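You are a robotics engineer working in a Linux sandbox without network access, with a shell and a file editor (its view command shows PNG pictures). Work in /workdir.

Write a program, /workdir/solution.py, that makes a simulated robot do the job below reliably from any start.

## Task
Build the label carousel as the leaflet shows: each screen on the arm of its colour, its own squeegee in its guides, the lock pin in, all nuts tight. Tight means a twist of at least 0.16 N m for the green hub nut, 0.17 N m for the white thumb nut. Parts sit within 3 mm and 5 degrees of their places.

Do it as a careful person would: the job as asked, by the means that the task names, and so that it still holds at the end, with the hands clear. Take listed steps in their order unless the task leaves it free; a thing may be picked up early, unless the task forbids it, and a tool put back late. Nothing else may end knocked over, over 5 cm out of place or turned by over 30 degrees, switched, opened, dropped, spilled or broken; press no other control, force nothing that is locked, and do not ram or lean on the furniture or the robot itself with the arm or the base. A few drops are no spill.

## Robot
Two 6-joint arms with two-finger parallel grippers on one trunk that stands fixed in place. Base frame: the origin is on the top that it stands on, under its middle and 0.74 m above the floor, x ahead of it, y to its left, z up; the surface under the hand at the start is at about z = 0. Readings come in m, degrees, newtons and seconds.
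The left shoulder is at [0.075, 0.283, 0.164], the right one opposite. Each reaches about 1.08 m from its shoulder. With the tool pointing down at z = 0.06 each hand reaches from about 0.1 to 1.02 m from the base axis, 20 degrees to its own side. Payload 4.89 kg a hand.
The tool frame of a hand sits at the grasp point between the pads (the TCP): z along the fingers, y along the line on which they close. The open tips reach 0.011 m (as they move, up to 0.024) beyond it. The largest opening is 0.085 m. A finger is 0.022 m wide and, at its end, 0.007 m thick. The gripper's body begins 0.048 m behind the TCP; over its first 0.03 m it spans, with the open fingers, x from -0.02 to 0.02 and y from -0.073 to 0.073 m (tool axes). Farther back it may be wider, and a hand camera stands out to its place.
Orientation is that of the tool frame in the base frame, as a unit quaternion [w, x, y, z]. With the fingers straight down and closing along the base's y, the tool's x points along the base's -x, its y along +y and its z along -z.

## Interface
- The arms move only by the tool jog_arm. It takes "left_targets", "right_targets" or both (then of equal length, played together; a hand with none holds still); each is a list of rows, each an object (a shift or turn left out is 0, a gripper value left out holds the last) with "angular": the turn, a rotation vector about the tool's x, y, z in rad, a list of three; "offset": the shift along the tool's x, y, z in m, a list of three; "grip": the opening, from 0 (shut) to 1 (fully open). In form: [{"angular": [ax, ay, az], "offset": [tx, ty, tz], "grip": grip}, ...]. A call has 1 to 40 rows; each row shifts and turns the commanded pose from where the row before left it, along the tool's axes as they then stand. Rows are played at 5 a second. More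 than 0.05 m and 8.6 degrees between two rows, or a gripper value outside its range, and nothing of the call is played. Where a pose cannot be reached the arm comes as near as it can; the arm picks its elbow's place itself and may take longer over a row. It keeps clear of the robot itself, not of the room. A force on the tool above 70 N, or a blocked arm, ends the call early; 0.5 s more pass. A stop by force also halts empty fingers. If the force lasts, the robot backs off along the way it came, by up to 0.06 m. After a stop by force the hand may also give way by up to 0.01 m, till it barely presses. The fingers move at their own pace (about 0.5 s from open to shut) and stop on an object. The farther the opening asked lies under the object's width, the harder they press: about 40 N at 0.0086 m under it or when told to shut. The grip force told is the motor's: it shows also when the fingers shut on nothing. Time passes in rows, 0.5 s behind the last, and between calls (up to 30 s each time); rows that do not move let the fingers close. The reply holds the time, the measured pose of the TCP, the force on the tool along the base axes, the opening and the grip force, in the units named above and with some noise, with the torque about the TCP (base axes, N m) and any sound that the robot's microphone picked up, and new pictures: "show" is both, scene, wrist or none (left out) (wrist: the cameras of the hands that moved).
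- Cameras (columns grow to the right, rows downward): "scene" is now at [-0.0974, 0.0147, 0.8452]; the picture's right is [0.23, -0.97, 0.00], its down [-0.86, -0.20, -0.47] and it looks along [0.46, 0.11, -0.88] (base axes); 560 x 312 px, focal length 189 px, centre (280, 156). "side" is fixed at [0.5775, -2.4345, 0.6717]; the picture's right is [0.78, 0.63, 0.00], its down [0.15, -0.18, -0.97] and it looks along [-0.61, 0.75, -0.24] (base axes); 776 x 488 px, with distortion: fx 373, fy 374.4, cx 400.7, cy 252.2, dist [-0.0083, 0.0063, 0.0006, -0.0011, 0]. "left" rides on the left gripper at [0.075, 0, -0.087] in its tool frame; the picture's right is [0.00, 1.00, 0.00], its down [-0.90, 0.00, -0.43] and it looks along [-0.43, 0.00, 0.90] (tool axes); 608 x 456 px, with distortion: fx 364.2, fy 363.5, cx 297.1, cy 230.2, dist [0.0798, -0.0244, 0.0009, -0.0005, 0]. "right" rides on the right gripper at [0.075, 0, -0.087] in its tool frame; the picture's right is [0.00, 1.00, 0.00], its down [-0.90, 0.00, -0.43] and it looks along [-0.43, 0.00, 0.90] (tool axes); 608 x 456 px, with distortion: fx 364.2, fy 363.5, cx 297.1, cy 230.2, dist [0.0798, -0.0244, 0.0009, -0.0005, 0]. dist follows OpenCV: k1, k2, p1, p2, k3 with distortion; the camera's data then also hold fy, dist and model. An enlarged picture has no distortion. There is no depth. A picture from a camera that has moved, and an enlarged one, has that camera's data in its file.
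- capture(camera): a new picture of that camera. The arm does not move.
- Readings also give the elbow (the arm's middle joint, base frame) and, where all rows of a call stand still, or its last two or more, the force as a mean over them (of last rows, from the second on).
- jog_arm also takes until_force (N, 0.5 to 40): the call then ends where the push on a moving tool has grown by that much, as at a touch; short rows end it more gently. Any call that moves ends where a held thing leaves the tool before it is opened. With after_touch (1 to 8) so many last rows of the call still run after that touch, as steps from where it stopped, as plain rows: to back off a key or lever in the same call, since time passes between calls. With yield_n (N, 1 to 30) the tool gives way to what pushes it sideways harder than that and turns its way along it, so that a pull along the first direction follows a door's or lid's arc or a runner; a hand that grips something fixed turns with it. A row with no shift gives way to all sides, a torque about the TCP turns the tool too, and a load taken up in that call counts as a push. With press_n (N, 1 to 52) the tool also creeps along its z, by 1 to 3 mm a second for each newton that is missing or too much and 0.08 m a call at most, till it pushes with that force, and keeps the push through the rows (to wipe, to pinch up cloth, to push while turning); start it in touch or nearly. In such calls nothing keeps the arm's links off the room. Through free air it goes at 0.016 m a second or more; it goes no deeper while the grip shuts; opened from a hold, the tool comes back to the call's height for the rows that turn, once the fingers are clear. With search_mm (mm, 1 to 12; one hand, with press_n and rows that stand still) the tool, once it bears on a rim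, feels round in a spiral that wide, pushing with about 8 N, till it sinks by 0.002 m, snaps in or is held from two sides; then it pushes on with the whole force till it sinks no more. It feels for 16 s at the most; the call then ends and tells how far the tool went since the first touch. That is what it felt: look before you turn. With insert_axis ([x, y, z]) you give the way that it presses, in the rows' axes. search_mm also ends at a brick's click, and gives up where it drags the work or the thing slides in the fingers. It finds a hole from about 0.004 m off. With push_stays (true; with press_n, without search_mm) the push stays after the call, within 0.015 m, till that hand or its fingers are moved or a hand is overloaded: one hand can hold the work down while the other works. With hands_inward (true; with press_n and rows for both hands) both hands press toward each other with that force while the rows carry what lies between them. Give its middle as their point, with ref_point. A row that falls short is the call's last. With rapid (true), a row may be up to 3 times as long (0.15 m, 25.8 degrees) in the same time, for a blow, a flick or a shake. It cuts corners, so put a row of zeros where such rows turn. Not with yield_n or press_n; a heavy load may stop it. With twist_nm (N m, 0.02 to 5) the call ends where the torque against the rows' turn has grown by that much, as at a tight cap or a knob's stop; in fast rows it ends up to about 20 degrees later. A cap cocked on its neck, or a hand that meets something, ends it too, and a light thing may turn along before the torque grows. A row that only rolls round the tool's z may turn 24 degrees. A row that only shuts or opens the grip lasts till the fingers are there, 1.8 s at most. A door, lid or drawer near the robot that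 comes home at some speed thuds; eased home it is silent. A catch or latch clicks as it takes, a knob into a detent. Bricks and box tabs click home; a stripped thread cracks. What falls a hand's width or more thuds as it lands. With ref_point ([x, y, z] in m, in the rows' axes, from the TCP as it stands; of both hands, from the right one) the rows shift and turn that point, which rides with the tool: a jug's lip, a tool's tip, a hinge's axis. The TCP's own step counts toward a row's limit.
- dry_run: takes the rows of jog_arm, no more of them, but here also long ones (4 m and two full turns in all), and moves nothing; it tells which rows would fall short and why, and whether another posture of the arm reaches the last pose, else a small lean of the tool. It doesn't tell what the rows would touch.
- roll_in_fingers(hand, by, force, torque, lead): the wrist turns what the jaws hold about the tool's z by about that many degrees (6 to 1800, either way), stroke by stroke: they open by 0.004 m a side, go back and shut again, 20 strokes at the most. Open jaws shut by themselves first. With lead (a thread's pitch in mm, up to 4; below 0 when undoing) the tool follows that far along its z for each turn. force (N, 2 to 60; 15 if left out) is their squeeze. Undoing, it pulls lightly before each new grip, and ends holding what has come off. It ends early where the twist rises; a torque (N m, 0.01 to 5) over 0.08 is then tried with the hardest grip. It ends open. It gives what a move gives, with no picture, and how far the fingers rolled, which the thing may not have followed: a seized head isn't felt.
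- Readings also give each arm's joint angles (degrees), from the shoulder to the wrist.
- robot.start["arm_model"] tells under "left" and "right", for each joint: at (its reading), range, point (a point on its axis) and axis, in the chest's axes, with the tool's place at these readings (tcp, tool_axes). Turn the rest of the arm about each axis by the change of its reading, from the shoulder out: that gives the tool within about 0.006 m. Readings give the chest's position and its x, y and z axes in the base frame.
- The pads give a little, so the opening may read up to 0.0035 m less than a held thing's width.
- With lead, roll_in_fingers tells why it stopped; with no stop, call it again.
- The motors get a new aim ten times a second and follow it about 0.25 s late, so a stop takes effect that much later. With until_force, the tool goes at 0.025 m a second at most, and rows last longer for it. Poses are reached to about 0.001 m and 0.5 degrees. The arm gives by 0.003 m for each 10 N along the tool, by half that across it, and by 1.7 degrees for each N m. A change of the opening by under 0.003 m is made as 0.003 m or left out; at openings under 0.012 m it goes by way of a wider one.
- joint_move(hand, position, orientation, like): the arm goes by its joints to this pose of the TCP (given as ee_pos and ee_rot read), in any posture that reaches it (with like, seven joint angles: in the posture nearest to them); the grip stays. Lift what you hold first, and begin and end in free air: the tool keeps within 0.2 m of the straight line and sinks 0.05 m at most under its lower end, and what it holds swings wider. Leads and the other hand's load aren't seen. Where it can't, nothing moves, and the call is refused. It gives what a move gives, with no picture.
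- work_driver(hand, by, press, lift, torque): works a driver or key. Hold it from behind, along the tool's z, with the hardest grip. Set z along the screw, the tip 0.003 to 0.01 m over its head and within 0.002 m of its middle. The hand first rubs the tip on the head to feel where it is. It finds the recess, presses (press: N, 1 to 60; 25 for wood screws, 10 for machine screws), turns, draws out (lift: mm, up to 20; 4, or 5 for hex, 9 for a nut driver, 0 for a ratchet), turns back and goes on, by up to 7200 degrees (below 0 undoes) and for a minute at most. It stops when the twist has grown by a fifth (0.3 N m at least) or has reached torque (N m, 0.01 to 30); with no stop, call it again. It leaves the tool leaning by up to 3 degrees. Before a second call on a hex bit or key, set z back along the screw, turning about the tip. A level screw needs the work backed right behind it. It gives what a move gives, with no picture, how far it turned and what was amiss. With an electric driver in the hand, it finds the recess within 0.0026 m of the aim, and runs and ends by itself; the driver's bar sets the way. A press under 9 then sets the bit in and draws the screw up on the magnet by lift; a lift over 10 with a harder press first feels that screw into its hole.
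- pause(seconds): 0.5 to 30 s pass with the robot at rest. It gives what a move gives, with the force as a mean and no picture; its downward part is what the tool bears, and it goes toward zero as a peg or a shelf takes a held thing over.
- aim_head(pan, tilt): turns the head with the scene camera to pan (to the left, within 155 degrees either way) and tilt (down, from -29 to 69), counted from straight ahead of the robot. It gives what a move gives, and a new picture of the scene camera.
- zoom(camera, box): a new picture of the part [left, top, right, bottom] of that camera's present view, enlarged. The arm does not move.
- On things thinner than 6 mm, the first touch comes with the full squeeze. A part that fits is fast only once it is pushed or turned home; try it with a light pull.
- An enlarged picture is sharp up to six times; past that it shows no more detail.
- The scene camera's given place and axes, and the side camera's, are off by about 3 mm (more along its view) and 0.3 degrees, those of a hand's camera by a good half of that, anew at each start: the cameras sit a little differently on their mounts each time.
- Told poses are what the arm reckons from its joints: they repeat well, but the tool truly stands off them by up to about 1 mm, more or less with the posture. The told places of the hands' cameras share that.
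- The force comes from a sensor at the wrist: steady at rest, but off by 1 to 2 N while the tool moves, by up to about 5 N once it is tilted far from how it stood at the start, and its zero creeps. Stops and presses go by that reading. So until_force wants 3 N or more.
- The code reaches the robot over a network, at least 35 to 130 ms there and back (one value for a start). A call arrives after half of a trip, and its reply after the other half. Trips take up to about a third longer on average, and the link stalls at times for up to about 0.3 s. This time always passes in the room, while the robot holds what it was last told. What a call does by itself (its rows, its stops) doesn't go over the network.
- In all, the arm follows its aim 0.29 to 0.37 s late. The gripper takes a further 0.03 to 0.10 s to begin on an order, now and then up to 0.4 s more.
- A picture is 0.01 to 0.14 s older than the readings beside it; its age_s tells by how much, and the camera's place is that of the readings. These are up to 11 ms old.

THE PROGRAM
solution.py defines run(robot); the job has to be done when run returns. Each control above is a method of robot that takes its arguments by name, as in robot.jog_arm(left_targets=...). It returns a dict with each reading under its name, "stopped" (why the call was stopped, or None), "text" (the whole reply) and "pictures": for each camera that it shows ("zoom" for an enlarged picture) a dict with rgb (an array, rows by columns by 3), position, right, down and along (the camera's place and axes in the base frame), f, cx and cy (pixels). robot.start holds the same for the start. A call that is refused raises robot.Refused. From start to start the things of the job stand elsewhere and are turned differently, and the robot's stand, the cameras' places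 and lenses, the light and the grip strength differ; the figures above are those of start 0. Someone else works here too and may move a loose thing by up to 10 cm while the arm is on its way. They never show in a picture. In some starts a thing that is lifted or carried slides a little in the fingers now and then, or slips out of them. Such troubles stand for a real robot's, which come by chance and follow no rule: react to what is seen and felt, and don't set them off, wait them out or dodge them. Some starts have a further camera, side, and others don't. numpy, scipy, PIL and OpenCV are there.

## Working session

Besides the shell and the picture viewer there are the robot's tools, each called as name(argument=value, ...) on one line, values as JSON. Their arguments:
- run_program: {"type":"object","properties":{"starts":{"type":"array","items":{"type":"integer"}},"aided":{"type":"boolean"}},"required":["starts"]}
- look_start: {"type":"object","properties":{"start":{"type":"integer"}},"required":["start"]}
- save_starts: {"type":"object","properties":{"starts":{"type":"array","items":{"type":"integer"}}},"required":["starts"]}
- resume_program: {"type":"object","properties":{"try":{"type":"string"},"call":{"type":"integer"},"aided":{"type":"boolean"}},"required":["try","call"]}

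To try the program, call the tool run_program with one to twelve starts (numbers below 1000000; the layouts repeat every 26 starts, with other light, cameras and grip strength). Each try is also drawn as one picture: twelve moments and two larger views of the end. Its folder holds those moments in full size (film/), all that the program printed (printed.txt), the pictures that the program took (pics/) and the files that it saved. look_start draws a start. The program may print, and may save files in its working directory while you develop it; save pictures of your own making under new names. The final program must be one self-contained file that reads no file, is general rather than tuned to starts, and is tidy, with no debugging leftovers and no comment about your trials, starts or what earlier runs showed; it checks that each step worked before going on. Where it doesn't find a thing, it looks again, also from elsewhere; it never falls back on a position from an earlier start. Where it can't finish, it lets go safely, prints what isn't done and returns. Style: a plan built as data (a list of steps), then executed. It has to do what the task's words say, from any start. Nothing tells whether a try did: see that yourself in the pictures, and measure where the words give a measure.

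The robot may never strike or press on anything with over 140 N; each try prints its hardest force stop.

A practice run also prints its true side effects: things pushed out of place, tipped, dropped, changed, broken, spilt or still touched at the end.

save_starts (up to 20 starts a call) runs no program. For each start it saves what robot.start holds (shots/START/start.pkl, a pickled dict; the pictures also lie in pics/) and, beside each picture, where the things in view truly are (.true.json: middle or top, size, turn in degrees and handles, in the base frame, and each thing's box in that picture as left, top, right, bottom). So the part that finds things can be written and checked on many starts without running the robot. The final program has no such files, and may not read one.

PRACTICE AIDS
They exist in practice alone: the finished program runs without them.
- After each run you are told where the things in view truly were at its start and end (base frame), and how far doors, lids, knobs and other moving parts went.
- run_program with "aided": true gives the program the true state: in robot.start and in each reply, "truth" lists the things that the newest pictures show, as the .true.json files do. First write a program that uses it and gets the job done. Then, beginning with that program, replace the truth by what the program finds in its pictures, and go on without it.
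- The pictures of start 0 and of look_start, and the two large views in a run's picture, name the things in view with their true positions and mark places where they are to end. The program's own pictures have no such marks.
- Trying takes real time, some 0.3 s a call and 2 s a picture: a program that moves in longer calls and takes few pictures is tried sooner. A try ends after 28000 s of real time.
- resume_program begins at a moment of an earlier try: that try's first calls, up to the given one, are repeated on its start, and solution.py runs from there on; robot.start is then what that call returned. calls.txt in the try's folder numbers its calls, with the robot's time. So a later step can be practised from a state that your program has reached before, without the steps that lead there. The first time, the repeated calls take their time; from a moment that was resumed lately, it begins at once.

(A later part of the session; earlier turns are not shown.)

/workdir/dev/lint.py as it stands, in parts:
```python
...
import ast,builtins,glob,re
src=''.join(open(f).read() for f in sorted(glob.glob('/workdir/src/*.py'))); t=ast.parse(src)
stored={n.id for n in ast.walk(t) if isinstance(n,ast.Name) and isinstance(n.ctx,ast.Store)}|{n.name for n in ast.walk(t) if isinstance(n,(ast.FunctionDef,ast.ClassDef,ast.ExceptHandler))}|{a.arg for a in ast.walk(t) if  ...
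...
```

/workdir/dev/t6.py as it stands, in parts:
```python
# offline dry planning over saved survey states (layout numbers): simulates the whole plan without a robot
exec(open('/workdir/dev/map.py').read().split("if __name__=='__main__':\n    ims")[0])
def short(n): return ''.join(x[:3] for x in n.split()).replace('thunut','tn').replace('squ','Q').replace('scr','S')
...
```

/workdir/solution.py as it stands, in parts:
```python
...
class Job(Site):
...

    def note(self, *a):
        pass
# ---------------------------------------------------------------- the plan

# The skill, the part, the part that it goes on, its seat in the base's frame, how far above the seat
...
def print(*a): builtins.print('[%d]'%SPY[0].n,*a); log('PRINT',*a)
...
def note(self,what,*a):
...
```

```bash
cd /workdir && cat src/40_hands.py; sed -n 1,270p src/50_scene.py
```

```text
# ---------------------------------------------------------------- driving an arm

STRIDE, SWING = 0.04, 7.5 * DEG  # the most that the tool moves and turns in a row


def line(start, goal, stride=STRIDE):
    """Poses, a row apart, on the straight way from start to goal."""
    way, rotation = goal[:3, 3] - start[:3, 3], untwist(inverse(start) @ goal)[3:]
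    count = int(max(norm(way) / stride, norm(rotation) / (SWING * min(1.0, stride / (10 * MM))))) + 1
    return [shift(*t * way) @ start @ twist(np.r_[0, 0, 0, t * rotation]) for t in np.arange(1, count + 1) / count]


class Arm:
    """One arm with its hand and its camera."""

    def __init__(self, robot, side):
        self.robot, self.side = robot, side
        self.chain = Chain(robot.start["arm_model"][side], robot.start["chest position"])
        self.blank = View(robot.start["pictures"][side])
        self.mount = None  # the camera's true pose in its told one, once that is measured
        self.load, self.load_pose = None, None  # the part in the hand, and its pose in the tool's frame
        self.grasp, self.offers = None, 0  # how the load was taken; how often it may still be brought to its seat
        self._read(robot.start)

    def _read(self, reply):
        w, x, y, z = reply[f"{self.side}_ee_rot"]
        self.pose = shift(*reply[f"{self.side}_ee_pos"])
        self.pose[:3, :3] = Rotation.from_quat([x, y, z, w]).as_matrix()
        self.joints = np.delete(reply[f"{self.side}_joint angles"], 2) * DEG
        self.opening = min(reply[f"{self.side}_opening"], FULL_OPENING)
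        self.force, self.moment = (np.array(reply[f"{self.side}_{name}"]) for name in ("ft_force", "moment"))
        return reply

    def rein(self, tight):
        """Keep the shoulder from swinging further outward over the bench, or let it do so again."""
        held = max(self.chain.low[0], min(self.joints[0], 0) - 3 * DEG)
        self.chain.low[0] = held if tight else -self.chain.high[0]

    def jog(self, rows, **options):
        """Play rows; tell why they were stopped, if they were."""
        for first in range(0, len(rows), 40):
            reply = self._read(self.robot.jog_arm(**{f"{self.side}_targets": rows[first:first + 40]}, **options))
            if reply["stopped"]:
                return reply["stopped"]
        return None

    def rows(self, poses):
        steps = [untwist(inverse(a) @ b).tolist() for a, b in zip([self.pose, *poses], poses)]
        return [{"offset": step[:3], "angular": step[3:]} for step in steps]

    def follow(self, poses, **options):
        """Move through poses and come to rest."""
        return self.jog(self.rows(poses) + [{}, {}], **options)

    def accepts(self, poses):
        """Ask the robot whether it can follow poses, and remember where it cannot."""
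        poses = poses[::-(len(poses) // 40 + 1)][::-1]
        try:
            text = self.robot.dry_run(**{f"{self.side}_targets": self.rows(poses)})["text"]
        except self.robot.Refused:  # too long a way to be asked about
            return True
        short = re.search(r"fall short: row (\d+(, \d+)*)", text)
        if short:
            self.chain.refused += [*self.chain.solve([poses[int(row) - 1] for row in short[1].split(", ")[:6]])]
        return not short

    def reach(self, poses, **options):
        """Follow poses through free air, and make sure of having arrived."""
        stopped = self.follow(poses, **options)
        if not stopped and 3 * MM < norm(self.pose[:3, 3] - poses[-1][:3, 3]) < 20 * MM:  # it had been bearing a load
            stopped = self.follow(line(self.pose, poses[-1]))
        miss = untwist(inverse(self.pose) @ poses[-1])
        if stopped or norm(miss[:3]) > 6 * MM or norm(miss[3:]) > 3 * DEG:
            self.chain.refused += [] if stopped else [*self.chain.solve(poses[-1])]
            raise Trouble(f"the {self.side} arm did not get where it was sent ({stopped or 'out of reach'})")

    def glide(self, goal, stride=STRIDE):
        self.reach(line(self.pose, goal, stride))

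    def settle(self, goal, stride=15 * MM):
        """Glide to a pose and make up for what is left over."""
        self.glide(goal, stride)
        if norm(self.pose[:3, 3] - goal[:3, 3]) > 0.45 * MM:
            self.glide(goal)

    def feel(self, goal, stride, force):
        """Go toward a pose until something pushes back; tell whether it did."""
        if not self.accepts(line(self.pose, goal, 3 * stride)):
            self.offers = 0
            raise Trouble(f"the {self.side} arm would meet the robot")
        return self.follow(line(self.pose, goal, stride), until_force=force) is not None

    def press(self, force, rows, **options):
        """Push straight down while rows are played."""
        self.jog(rows, press_n=force, insert_axis=(-UP @ self.pose[:3, :3]).tolist(), **options)

    def grip(self, opening):
        self.jog([{"grip": float(np.clip(opening / FULL_OPENING, 0, 1))}])

    def holds(self):
        """Whether the fingers stand as wide as the grasp is."""
        return -4 * MM < self.opening - self.grasp.width < 2 * MM

    def spin(self, angle, pitch=0.0, **options):
        """Turn the hand about its axis, along a thread of the given pitch."""
        count = int(abs(angle) / (23 * DEG)) + 1
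        row = {"angular": [0, 0, angle / count], "offset": [0, 0, pitch * angle / count / (2 * np.pi)]}
        return self.jog([row] * count + [{}], **options)

    def roll(self, angle, **options):
        return self._read(self.robot.roll_in_fingers(hand=self.side, by=angle, **options))

    def sweep(self, postures):
        """Tool poses, a row apart, along straight moves of the joints; they pause at each corner."""
        poses = []
        for a, b in zip(postures, postures[1:]):
            tools = self.chain.forward(np.linspace(a, b, 400))[1]
            changes = np.diff(tools[:, :3], axis=0)
            shifts, turns = norm(changes[..., 3]), norm(norm(changes[..., :3]))
            progress = np.cumsum(np.maximum(shifts / STRIDE, turns / np.sqrt(2) / SWING))
            marks = np.linspace(0, progress[-1], int(progress[-1]) + 2)[1:-1]
            poses += [*tools[np.searchsorted(progress, marks)], tools[-1], tools[-1]]
        return poses

    def foresee(self, pose):
        """A view without a picture, as the camera would have it with the tool at this pose."""
        view = copy(self.blank)
        view.pose, view.blockers = pose @ CAMERA, [(finger_shape(self.opening), pose)]
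        if self.load:
            view.blockers.append((self.load.shape, pose @ self.load_pose))
        return view

    def look(self, points=None):
        """A picture from the hand's camera: all of it, or enlarged round the given points."""
        size = self.blank.size
        low, high = np.zeros(2), size
        if points is not None:
            pixels = self.foresee(self.pose).project(points)[0]
            low, high = np.clip(pixels.min(0) - 12, 0, size), np.clip(pixels.max(0) + 12, 0, size)
            span = size * max(((high - low) / size).max(), 1 / 5)
            low = np.clip((low + high - span) / 2, 0, size - span)
            high = low + span
        reply = self.robot.zoom(camera=self.side, box=[int(edge) for edge in (*low, *high)])
        view = View(reply["pictures"]["zoom"], np.eye(4) if self.mount is None else self.mount)
        view.blockers = [(finger_shape(self.opening), self.pose)]
        return view


# ---------------------------------------------------------------- the work place: moving in it, searching it

BERTH = 10 * MM
LEDGES = (0.0, 30 * MM, 65 * MM)  # the heights about which a fallen part is searched for
TUMBLED = np.array([10 * MM, 10 * MM, 10 * MM, 5 * DEG, 5 * DEG, 15 * DEG])  # how far such a part's pose may be off
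LEANING = np.array([10 * MM, 10 * MM, MM, 0.2 * DEG, 0.2 * DEG, 1.5 * DEG])  # how far the leaflet's page may be off


@dataclass(eq=False)
class Part:
    name: str
    pose: np.ndarray
    step: tuple = None  # the step that has put it on the carousel

    @property
    def shape(self):
        return KINDS[self.name].shape

    @property
    def rest(self):
        return max(KINDS[self.name].rests, key=lambda rest: rest.pose[2, :3] @ self.pose[2, :3])

    @property
    def racked(self):
        return self.rest is KINDS[self.name].rests[0] and self.name in SQUEEGEES

    @property
    def perched(self):
        """Whether the part seems to lie or lean on something."""
        return np.abs(apply(self.pose - self.rest.pose, self.shape.corners)[:, 2]).max() > 2.5 * MM

    @property
    def middle(self):
        return apply(self.pose, self.shape.middle)

    @property
    def outline(self):
        return apply(self.pose, self.shape.surround)

    @property
    def skin(self):
        return apply(self.pose, self.shape.skin(5 * MM))


def turns(symmetry):
    """The turns about z that leave a thing looking the same."""
    count = symmetry or 24
    return [turn("z", 2 * np.pi * k / count) for k in range(count)]


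def settled(name, pose):
    """A part at that one of its like poses which comes nearest to a way of lying."""
    return max((Part(name, pose @ spin) for spin in turns(KINDS[name].symmetry or 180)),
               key=lambda part: part.rest.pose[2, :3] @ part.pose[2, :3])


def aimed(point, distance, heading, lean):
    """The tool's pose in which its camera looks at a point."""
    tool = flat(0, 0, heading) @ POINTING_DOWN @ turn("y", lean)
    return shift(*point - apply(tool @ CAMERA, distance * UP)) @ tool


def around(point, radius):
    """The corners of a flat box round a point."""
    return point + radius * np.array(list(itertools.product((-1, 1), (-1, 1), (-0.3, 0.3))))


def distances(things, points):
    """How far each point is from the nearest of some (shape, pose) things."""
    return np.min([shape.distance(apply(inverse(pose), points)) for shape, pose in things], axis=0)


def ranked(entries):
    """The things of (merit, thing) entries, the best first."""
    return [thing for _, thing in sorted(entries, key=lambda entry: -entry[0])]


def overlap(one, another):
    """Whether two parts would be in each other."""
    gap = -3 * MM if one.perched and one.shape in SCREENS else 2 * MM  # a screen may lie on its thin mesh
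    return any((distances([(a.shape, a.pose)], apply(b.pose, b.shape.centres)) < gap).any()
               for a, b in ((one, another), (another, one)))


def rivals(view, one, another):
    """Whether two parts of one colour and about one size would show in the same place of a picture."""
    sights = unit(np.array([one.middle, another.middle]) - view.eye) * norm(one.middle - view.eye)
    return (one.shape.solids[0].colour == another.shape.solids[0].colour
            and 0.7 < one.shape.radius / another.shape.radius < 1.4
            and norm(sights[0] - sights[1]) < 0.7 * one.shape.radius)


def wrong_way_up(view, pose, others=(), if_hidden=False):
    """Whether a screen's mesh belies its pose: only the upper side shows a stencil."""
    points = apply(pose, STENCIL)
    points = points[view.sees(points, others)]
    if abs(pose[2, 2]) < 0.7 or len(points) < 0.6 * len(STENCIL):
        return if_hidden
    tones = view.sample(view.tone, view.project(points[None])[0])[0]
    return (np.percentile(norm(tones - np.median(tones, 0)), 92) > 0.17) != (pose[2, 2] > 0)


def edge_on(view, shape, pose):
    """Whether a screen is seen by its edge, so that any two straight lines could be taken for it."""
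    return shape in SCREENS and abs(unit(view.eye - apply(pose, shape.middle)) @ pose[:3, 2]) < 0.4


def convincing(view, shape, found, others=(), expected=False):
    """Whether a fit shows that the thing is really there; where it is expected, more of it may be hidden."""
    if shape in SCREENS:
        unsure = edge_on(view, shape, found.pose) or agreement([view], TONGUE, found.pose, others).score < 0.42
        unlikely = found.pose[2, 2] < -0.7 and not expected
        if (unsure and not expected) or wrong_way_up(view, found.pose, others, unlikely):
            return False
    error = colour_error(view, shape, found.pose, others, 0.0 if expected else np.inf)
    if shape.in_profile(apply(inverse(found.pose), view.eye)):  # faint, and much like any straight edges
        return expected and found.score > 0.45 and found.share > 0.35 and error < 1.1
    score = 0.55 if shape is BASE.shape else 0.68  # the base's grey edges are faint
    share = 0.45 if shape.radius < 0.06 else 0.3  # chance agrees sooner with a small outline
    return found.score > score and found.count > 25 and (expected or found.share > share) and error < 1.7


def page_contrast(view, pose):
    """How much lighter the picture is inside the page's near side than outside it."""
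    inside, outside = (apply(pose, [[(x, PAGE.low[1] + y, 0) for x in np.arange(0.01, 0.12, 0.005) for y in offsets]])
                       for offsets in ((0.005, 0.01, 0.015), (-0.005, -0.015, -0.025)))
    return np.subtract(*(np.median(view.sample(view.tone, view.project(strip)[0])) for strip in (inside, outside)))


class Scene:
    """What is known of the work place, and the two arms in it."""

    def __init__(self, robot, wanted):
        self.arms = [Arm(robot, "right"), Arm(robot, "left")]
        self.wanted, self.parts, self.room = wanted, [], None
        self.leaflets = [LEAFLET_STAND @ shift(-0.01, y) for y in (-0.08, 0.08)]  # until it has been seen
        self.adrift = False  # whether the carousel has been lost sight of
        self.last_seen = None  # where the part that went missing last was
        self.fallen = set()  # the names of parts that may lie anyhow
        self.unseen = Counter()  # the parts that the last search did not turn up
        self.mirages = []  # where the present search has followed a hunch
        self.failures, self.random = 0, np.random.default_rng(0)

    def whims(self, count):
        """Random costs that grow as tries at a step keep failing, so that other ways get their turn."""
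        return self.random.random(count) * 0.3 * np.clip(self.failures - 1, 0, 4)

    # ---- getting about

    @property
    def clutter(self):
        """The height to keep above, which is more while it is not known where the base's spindle is."""
        return CLUTTER, shift(z=0.085 if self.adrift or "base" in self.missing() else 0.0)

    def surroundings(self):
        """The large things, whose places are known only roughly."""
        large = [(shape, np.eye(4)) for shape in ROBOT_FRAME]
        if self.room is not None:
            large += [(WALLS, self.room)] + [(LEAFLET, self.room @ at) for at in (*self.leaflets, OTHER_LEAFLET)]
        return large

    def fixtures(self):
        return [] if self.room is None else [(shape, self.room) for shape in FIXTURES]

    def things(self, *without):
        """The fixtures and the parts that are in no hand."""
        without += tuple(arm.load for arm in self.arms)
        return self.fixtures() + [(part.shape, part.pose) for part in self.parts if part not in without]

    def other(self, arm):
        return self.arms[1 - self.arms.index(arm)]

    def space(self, arm, obstacles, opening=None):
        """The arm's space as things stand or, given an opening, with an empty hand and the other arm parked."""
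        other = self.other(arm)
        links, tools = other.chain.forward(other.joints if opening is None else PARKING[other.side])
        ends = np.concatenate([links[0], apply(tools[0], [[[0, 0, -0.13], [0, 0, -0.04]]])])
        hand = hand_balls(arm.opening if opening is None else opening)
        if arm.load and opening is None:
            hand = np.vstack([hand, load_balls(arm.load.shape, arm.load_pose)])
        return Space(arm.chain, hand, self.surroundings() + obstacles, (ends, np.r_[LINK_RADII, 0.11]))

    @staticmethod
    def parked(arm):
        return np.abs(arm.joints - PARKING[arm.side]).max() < 5 * DEG

    def park(self, arm):
        if not self.parked(arm):
            self._travel(arm, arm.chain.forward(PARKING[arm.side])[1][0])

    def use(self, arm):
        """Get the other arm out of this one's way."""
        if self.room is not None:
            self.park(self.other(arm))

    def travel(self, arm, goal):
        self.use(arm)
        self._travel(arm, goal)

    def spread(self, arm, opening):
        """Open or shut an empty hand, after getting it to where there is room for that."""
        self.use(arm)
        if opening > arm.opening + 3 * MM:
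            near = self.space(arm, self.things() + [(TABLE, np.eye(4))])
            far = self.space(arm, self.things() + [self.clutter], opening)
            for pose in self._clear_of(arm.pose, near, far):
                arm.glide(pose)
                break
            else:
                self.park(arm)
        arm.grip(opening)

    def _travel(self, arm, goal):
        """Rise clear of things, cross to above the goal and come down to it; in tight places, creep and feel."""
        near, far = (self.space(arm, self.things() + [floor]) for floor in ((TABLE, np.eye(4)), self.clutter))
        for _ in range(6):
            poses, options = self._open_way(arm, goal, near, far), {}
            if not poses:
                poses, options = self._narrow_way(arm, goal, near), {"until_force": 15}
            if not poses:
                break
            if arm.accepts(poses):
                return arm.reach(poses, **options)
        raise Trouble(f"the {arm.side} arm finds no free way")

    def _open_way(self, arm, goal, near, far):
        ends = zip(self._clear_of(arm.pose, near, far), self._clear_of(goal, near, far))
        for risen, above in itertools.islice(ends, 1):
            postures = Roadmap(far, BERTH).path(*arm.chain.solve([risen, above]))
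            if postures:
                return line(arm.pose, risen) + [risen] + arm.sweep(postures) + line(above, goal, STRIDE / 2)
        return []

    @staticmethod
    def _narrow_way(arm, goal, near):
        ends = arm.chain.solve([arm.pose, goal])
        here, there = near.clearance(ends)
        postures = there > -MM and Roadmap(near, 0.0, min(here, there, 3 * MM) - MM).path(*ends)
        return arm.sweep(postures) if postures else []

    @staticmethod
    def _clear_of(pose, near, far):
        """Poses, straight from the given one and the nearest first, that keep a berth from everything."""
        ways = [UP, -pose[:3, 2]] + [unit(np.array([x, y, z])) for z in (2, 0.5, -0.5)
                                     for x, y in itertools.product((-1, 0, 1), repeat=2) if x or y]
        least = max(-PLENTY, min(0.0, near.clearance(near.chain.solve(pose))[0]) - 0.5 * MM)
        for distance in np.arange(0, 0.2, 0.012):
            ends = np.array([shift(*distance * way) @ pose for way in ways])
            ends = ends[far.clearance(far.chain.solve(ends), BERTH) > 0]
            yield from ends[near.clear_lines(pose, ends, int(distance / (8 * MM)) + 1, least)]

    # ---- getting to know the room and the cameras

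    def find_room(self):
        """Find the squeegee rack, which tells where the bench's walls and fixtures are."""
        arm = self.arms[0]
        for x, y, heading in ((0.45, 0.0, 0), (0.45, 0.1, -70), (0.4, -0.1, 70), (0.35, 0.05, 0), (0.5, -0.1, 0)):
            self.travel(arm, flat(x, y, heading * DEG, 0.42) @ POINTING_DOWN @ turn("y", 15 * DEG))
            view = arm.look()
            for frame in candidates(view, RACK.shape, RACK.rests[0], np.array([0.2, -0.4]), np.array([0.8, 0.5]), 8):
                found = fit([view], RACK.shape, frame)
                if found.score > 0.6 and colour_error(view, RACK.shape, found.pose) < 1.3:
                    self.room = flat(*found.pose[:2, 3], yaw_of(found.pose))
                    return
        raise Trouble("the squeegee rack is not to be seen")

    def calibrate(self, arm):
        """Measure how the camera sits on the hand, by turning the hand over the rack."""
        space, views = self.space(arm, self.things(), FULL_OPENING), []
        self.use(arm)
```

```bash
cd /workdir && sed -n 270,500p src/50_scene.py
```

```text
        self.use(arm)
        for y, z, heading in ((0, 0.26, -90), (0, 0.17, 0), (0.06, 0.26, 0), (0, 0.26, 90), (0, 0.17, 180),
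                              (0, 0.17, -90), (0, 0.17, 90)):
            pose = self.room @ flat(0, y, heading * DEG, z) @ POINTING_DOWN
            if len(views) < 5 and space.clearance(arm.chain.solve(pose), BERTH)[0] > 0:
                self.travel(arm, pose)
                views.append(arm.look(apply(self.room, RACK.shape.corners)))
        mount, found = calibrate(views, RACK.shape, self.room)
        if len(views) < 3 or found.score < 0.72:
            raise Trouble(f"the {arm.side} camera cannot be checked on the rack")
        arm.mount = mount
        if not self.parts:
            self.room = flat(*found.pose[:2, 3], yaw_of(found.pose))
            self.parts = [Part(f"{solid.colour} squeegee", self.room @ shift(solid.centre[0], 0, 6 * MM))
                          for solid in RACK.shape.solids]

    def roomy(self, arm, pose):
        """Whether an arm would be well clear of everything with its tool at a pose."""
        return self.space(arm, self.things() + [self.clutter]).clearance(arm.chain.solve(pose), BERTH)[0] > 0

    def overlook(self, poses, points=None):
        """Views from those of the poses that an arm can get to."""
        for pose in poses:
            for arm in sorted(self.arms, key=self.parked)[:1 if any(arm.load for arm in self.arms) else 2]:
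                if self.roomy(arm, pose):
                    self.travel(arm, pose)
                    yield arm.look(points)
                    break

    def find_leaflet(self):
        """The leaflet stands loose: measure where, by the near corner of its pale page."""
        stands = [self.room @ LEAFLET_STAND @ shift(y=y) for y in np.arange(-0.1, 0.101, 0.0125)]
        for view in self.overlook(self.room @ flat(-0.03, y, heading * DEG, 0.42) @ POINTING_DOWN @ turn("y", 15 * DEG)
                                  for y, heading in ((0.07, 0), (0.0, 0), (0.14, 0), (0.07, 60), (0.07, -60))):
            fits = [fit([view], PAGE, stand @ PAGE_SLOPE, 12 * MM, LEANING, stand) for stand in stands]
            found = max(fits, key=lambda found: found.count * page_contrast(view, found.pose))
            if found.score > 0.6 and found.count > 80 and page_contrast(view, found.pose) > 0.05:
                self.leaflets = [inverse(self.room) @ found.pose @ inverse(PAGE_SLOPE)]
                return

    # ---- finding the parts

    def missing(self):
        return self.wanted - Counter(part.name for part in self.parts)

    def forget(self, part, why):
        """Give up what was known of a part, so that it is searched for again."""
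        self.parts.remove(part)
        self.last_seen = part.middle * [1, 1, 0]
        raise Trouble(f"the {part.name} {why}")

    def lose(self, part, why):
        """The same for a part that seems to have fallen."""
        self.fallen.add(part.name)
        if part.shape.radius > 0.07 and norm(part.middle[:2] - FEET[1]) < 0.35:  # it may stand up in the shoulder's way
            self.arms[1].rein(True)
        self.forget(part, why)

    def bench(self, spacing, area=BENCH):
        """Points all over the bench where a part could lie."""
        x, y = (np.arange(low + spacing / 2, high, spacing) for low, high in area)
        points = apply(self.room, list(itertools.product(x, y, [8 * MM])))
        return points[distances(self.surroundings(), points) > 0]

    def lookouts(self, cells, distance):
        """Poses from which a camera overlooks the bench, each with its arm and the cells that it sees."""
        poses = np.array([aimed(point, distance, heading * DEG, lean * DEG) for point in self.bench(0.14)
                          for heading in range(-135, 181, 45) for lean in (24, 4)])
        screens = self.surroundings() + [(part.shape, part.pose) for part in self.parts if part.step]
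        for arm in self.arms:
            space = self.space(arm, self.things() + [self.clutter], FULL_OPENING)
            postures = arm.chain.solve(poses)
            free = space.clearance(postures, BERTH) > 15 * MM
            for links, pose in zip(arm.chain.forward(postures[free])[0], poses[free]):
                camera = pose @ CAMERA
                local = apply(inverse(camera), cells)
                across, down = np.abs(local[:, 0]) / local[:, 2], local[:, 1] / local[:, 2]
                seen = (across < 0.68) & (down > -0.5) & ((down < 0.06) | ((across < 0.2) & (down < 0.45)))
                for shape, at in screens:
                    seen[seen] = ~shape.hides(apply(inverse(at), camera[:3, 3]), apply(inverse(at), cells[seen]))
                sights = cells[seen] + np.linspace(0.2, 0.8, 6)[:, None, None] * (camera[:3, 3] - cells[seen])
                gaps = segment_distances(sights, np.concatenate([links[:WRIST], space.other_arm[0]])[None])
                seen[seen] = gaps.min((0, 1)) > 0.075
                yield arm, pose, seen

    def at_hand(self, step):
        return [part for part in self.parts if part.name == step.part and (not part.step or part.step is step)]

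    def survey(self, distance, names):
        """Look over the bench from a distance, until the named parts are found or all of it has been seen."""
        if not self.missing().keys() & names:
            return
        cells = self.bench(0.03)
        interest = np.ones(len(cells))
        if self.last_seen is not None:
            interest = 0.02 + np.exp(-(norm(cells - self.last_seen) / 0.12) ** 2)
        arms, poses, seen = zip(*self.lookouts(cells, distance))
        seen, busy = np.array(seen), np.array([not self.parked(arm) for arm in arms])
        while self.missing().keys() & names and (seen @ interest).any():
            best = int(np.argmax(seen @ interest / (2 - busy + self.whims(len(seen)))))
            if not self.roomy(arms[best], poses[best]):  # a part that was found meanwhile is in the way
                seen[best] = False
                continue
            arm, busy = arms[best], np.array([arm is arms[best] for arm in arms])
            interest[seen[best]] = 0
            try:
                self.travel(arm, poses[best])
            except Trouble:
                continue
            if arm.opening < FULL_OPENING - 5 * MM:
                arm.grip(FULL_OPENING)
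            self.inspect(arm, arm.look(), apply(self.room, [[*corner, 0] for corner in zip(*BENCH)])[:, :2])

    def search(self, step):
        """Look for the missing parts, from other places each time round; the step needs its own."""
        if not self.at_hand(step) or self.missing() - self.unseen:
            self.mirages = []
            for name in SQUEEGEES & self.missing().keys():
                self.look_round(Part(name, shift(*self.last_seen)))
            for distance in (0.44, 0.3, 0.37):
                self.survey(distance, self.wanted)
            self.unseen = self.missing()
        if not self.at_hand(step):  # it may have fallen over, or have been taken for another of the small parts
            self.fallen.add(step.part)
            self.parts = [part for part in self.parts if part.step or part.shape.radius > 0.03]
            raise Trouble(f"the {step.part} is not to be seen")
        self.arms[1].rein(False)

    def borne(self, part, others):
        """Whether a part could stay where it is: on the bench, or lying or leaning on something."""
        return not part.perched or (part.skin[:, 2].min() > -3 * MM
                                    and distances(others + self.surroundings(), part.skin).min() < 5 * MM)

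    def locate(self, view, part, others, fitter=best_fit):
        """Fit a loose part as lying plainly on the bench or, if it has fallen and that shows better, anyhow."""
        found = fitter([view], part.shape, part.pose, others=others)
        if part.name in self.fallen:
            freer = fitter([view], part.shape, found.pose, spread=TUMBLED, others=others)
            if freer.score > found.score + (-0.02 if part.perched else 0.05):
                return freer if self.borne(Part(part.name, freer.pose), self.things(part)) else found
        return found

    def landing(self, view, part):
        """Where a part first meets something when it sinks along the line of sight."""
        sight = (view.eye - part.middle) / (view.eye - part.middle)[2]
        shifts = np.outer(np.arange(90, -1, -1) * MM - (part.pose - part.rest.pose)[2, 3], sight)
        gaps = distances(self.things(), apply(part.pose, part.shape.skin(10 * MM)) + shifts[:-1, None]).min(1)
        return Part(part.name, shift(*shifts[np.append(gaps < 0.5 * MM, True).argmax()]) @ part.pose)

    def sightings(self, view, name, area, count):
        """Where the outline and colour of a part show in a picture.  One that has fallen may lie on other things."""
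        shape, _, rests = KINDS[name]
        for rest, ledge in itertools.product(rests, LEDGES) if name in self.fallen else [(rests[0], 0.0)]:
            for pose in candidates(view, shape, on_ledge(rest, ledge), *area, count):
                if colour_error(view, shape, pose) < 2.2:
                    if not ledge:
                        yield Part(name, pose)
                    landed = name in self.fallen and self.landing(view, Part(name, pose))
                    if landed and landed.perched and abs(landed.pose - pose)[2, 3] < 25 * MM:
                        yield landed

    def guesses(self, view, name, area, count=14):
        """Where a part may lie by the look of a picture: each guess with its merit."""
        for guess in self.sightings(view, name, area, count):
            heart = apply(guess.pose, [guess.shape.middle, guess.shape.solids[0].centre]) + 4 * MM * UP
            free = distances(self.surroundings() + self.fixtures(), heart).min() > -6 * MM
            if free and not edge_on(view, guess.shape, guess.pose):
                found = self.locate(view, guess, (), fit)
                guess.pose, error = found.pose, colour_error(view, guess.shape, found.pose)
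                if found.score > 0.45 and found.share > 0.25 and error < 1.8:
                    yield found.score - 0.2 * error - 0.1 * guess.perched, guess

    def slanting(self, view, guess):
        """How a fallen part may lean where a guess shows: each way with its merit."""
        shape = guess.shape
        for pose in (leanings if KINDS[guess.name].symmetry else rollings)(view, shape, guess.pose, self.random):
            if shape in SCREENS and wrong_way_up(view, pose):
                pose = pose @ shift(z=16 * MM) @ turn("x", np.pi)
            found = fit([view], shape, pose, spread=TUMBLED)
            part = settled(guess.name, found.pose)
            height, sight = part.skin[:, 2].min(), view.eye - part.middle
            if abs(height) < 5 * MM:
                part.pose = shift(*-height * sight / sight[2]) @ part.pose
            if found.score > 0.6 and colour_error(view, shape, found.pose) < 1.7:
                yield found.score + 0.001 * found.count, part

    def second_guesses(self, view, group):
        """Only a close view shows how a fallen part lies: at which slant and, a round one, on which side."""
        fallen = [guess for guess in group if guess.name in self.fallen - SQUEEGEES]
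        flats = [guess for guess in fallen if KINDS[guess.name].symmetry]
        rounds = [guess for guess in fallen if guess not in flats][:1]
        sides = (self.guesses(view, guess.name, guess.middle[:2] + [[-0.02], [0.02]], 6) for guess in rounds)
        slants = (self.slanting(view, guess) for guess in flats + rounds)
        return ranked(itertools.chain(*sides))[:2] + ranked(itertools.chain(*slants))[:2]

    def clashes(self, view, guess):
        return [part for part in self.parts if overlap(guess, part) or rivals(view, guess, part)]

    def admits(self, view, guess):
        """Whether a guess is of a missing part, and clashes at most with much smaller loose ones."""
        return guess.name in self.missing() and all(
            not part.step and part.shape.radius < 0.7 * guess.shape.radius for part in self.clashes(view, guess))

    def prove(self, view, group):
        """Take in the best of some rival guesses that a close view bears out.  Else tell those that it leaves open."""
        proven, hunches = [], []
        for guess in group:
            if guess.perched and any(merit > 0.78 for merit, _ in proven):
                continue
            others = self.things(*self.clashes(view, guess)) + [(shape, np.eye(4)) for shape in ROBOT_FRAME]
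            found = self.locate(view, guess, others, fit if guess.perched else best_fit)
            guess.pose = found.pose
            if self.borne(guess, others) and self.admits(view, guess):
                doubtful = guess.name in SQUEEGEES
                if not doubtful and convincing(view, guess.shape, found, others):
                    proven.append((found.score - 0.1 * guess.perched, guess))
                elif (doubtful or guess.shape.profile) and convincing(view, guess.shape, found, others, expected=True):
                    hunches.append((found.share - 0.2 * guess.perched, guess))
        if not proven:
            return hunches
        best = ranked(proven)[0]
        self.parts = [part for part in self.parts if part not in self.clashes(view, best)] + [best]
        return []

    def look_aslant(self, hunch):
        """Look at a face of a round part that seems to stand on its rim; a nut's neck may be on either side."""
        self.mirages.append(hunch.middle)
        axis = yaw_of(hunch.pose @ inverse(hunch.rest.pose))
        slants = (aimed(hunch.middle, distance, axis + (heading + side) * DEG, lean * DEG)
                  for distance, lean, headings in ((0.25, -15, (0, 25, -25)), (0.35, -15, (0, 25, -25)),
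                                                   (0.35, -30, (35, -35, 48, -48)))
```

```bash
cd /workdir && cat > dev/build.py <<'EOF'
import glob,re,sys
src=''.join(open(f).read() for f in sorted(glob.glob('/workdir/src/*.py')))
if len(sys.argv)==1:  # final build: no hooks
    src=re.sub(r'^ *self\.note\(.*\)\n','',src,flags=re.M)
    src=src.replace('\n    def note(self, *a):\n        pass\n','')
    src=re.sub(r'\n+(# -{20,} )',r'\n\n\n\1',src).rstrip()+'\n'
    assert 'note(' not in src
for f in sys.argv[1:]: src+='\n\n'+open('/workdir/dev/'+f).read()
open('/workdir/solution.py','w').write(src); compile(src,'s','exec'); print(src.count('\n'),'lines')
EOF
python dev/lint.py; python dev/build.py && python -c "import solution; print(len(solution.PLAN))" && grep -n -i -E "start [0-9]|trial|debug|run [0-9]|pickle|open\(|truth" solution.py; grep -n -B4 -A2 "# ------.* the plan" solution.py; python -m pyflakes solution.py 2>&1 | head; python -m pycodestyle --max-line-length=120 solution.py 2>&1 | head; grep -l Traceback runs/0[45]*/printed.txt
```

```text
undefined set()
unknown attrs {('self', 'name')}
unused {'_', 'run'}
long []
2689 lines
26
2642-                print(f"{describe(step)}: {trouble}")
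2643-        return False
2644-
2645-
2646:# ---------------------------------------------------------------- the plan
2647-
2648-# The skill, the part, the part that it goes on, its seat in the base's frame, how far above the seat
python3.13: No module named pyflakes
python3.13: No module named pycodestyle
```

```bash
cd /workdir && cp solution.py dev/final_058.py && rm -rf dev/src_with_notes && cp -r src dev/src_058
```

```text
(no output)
```

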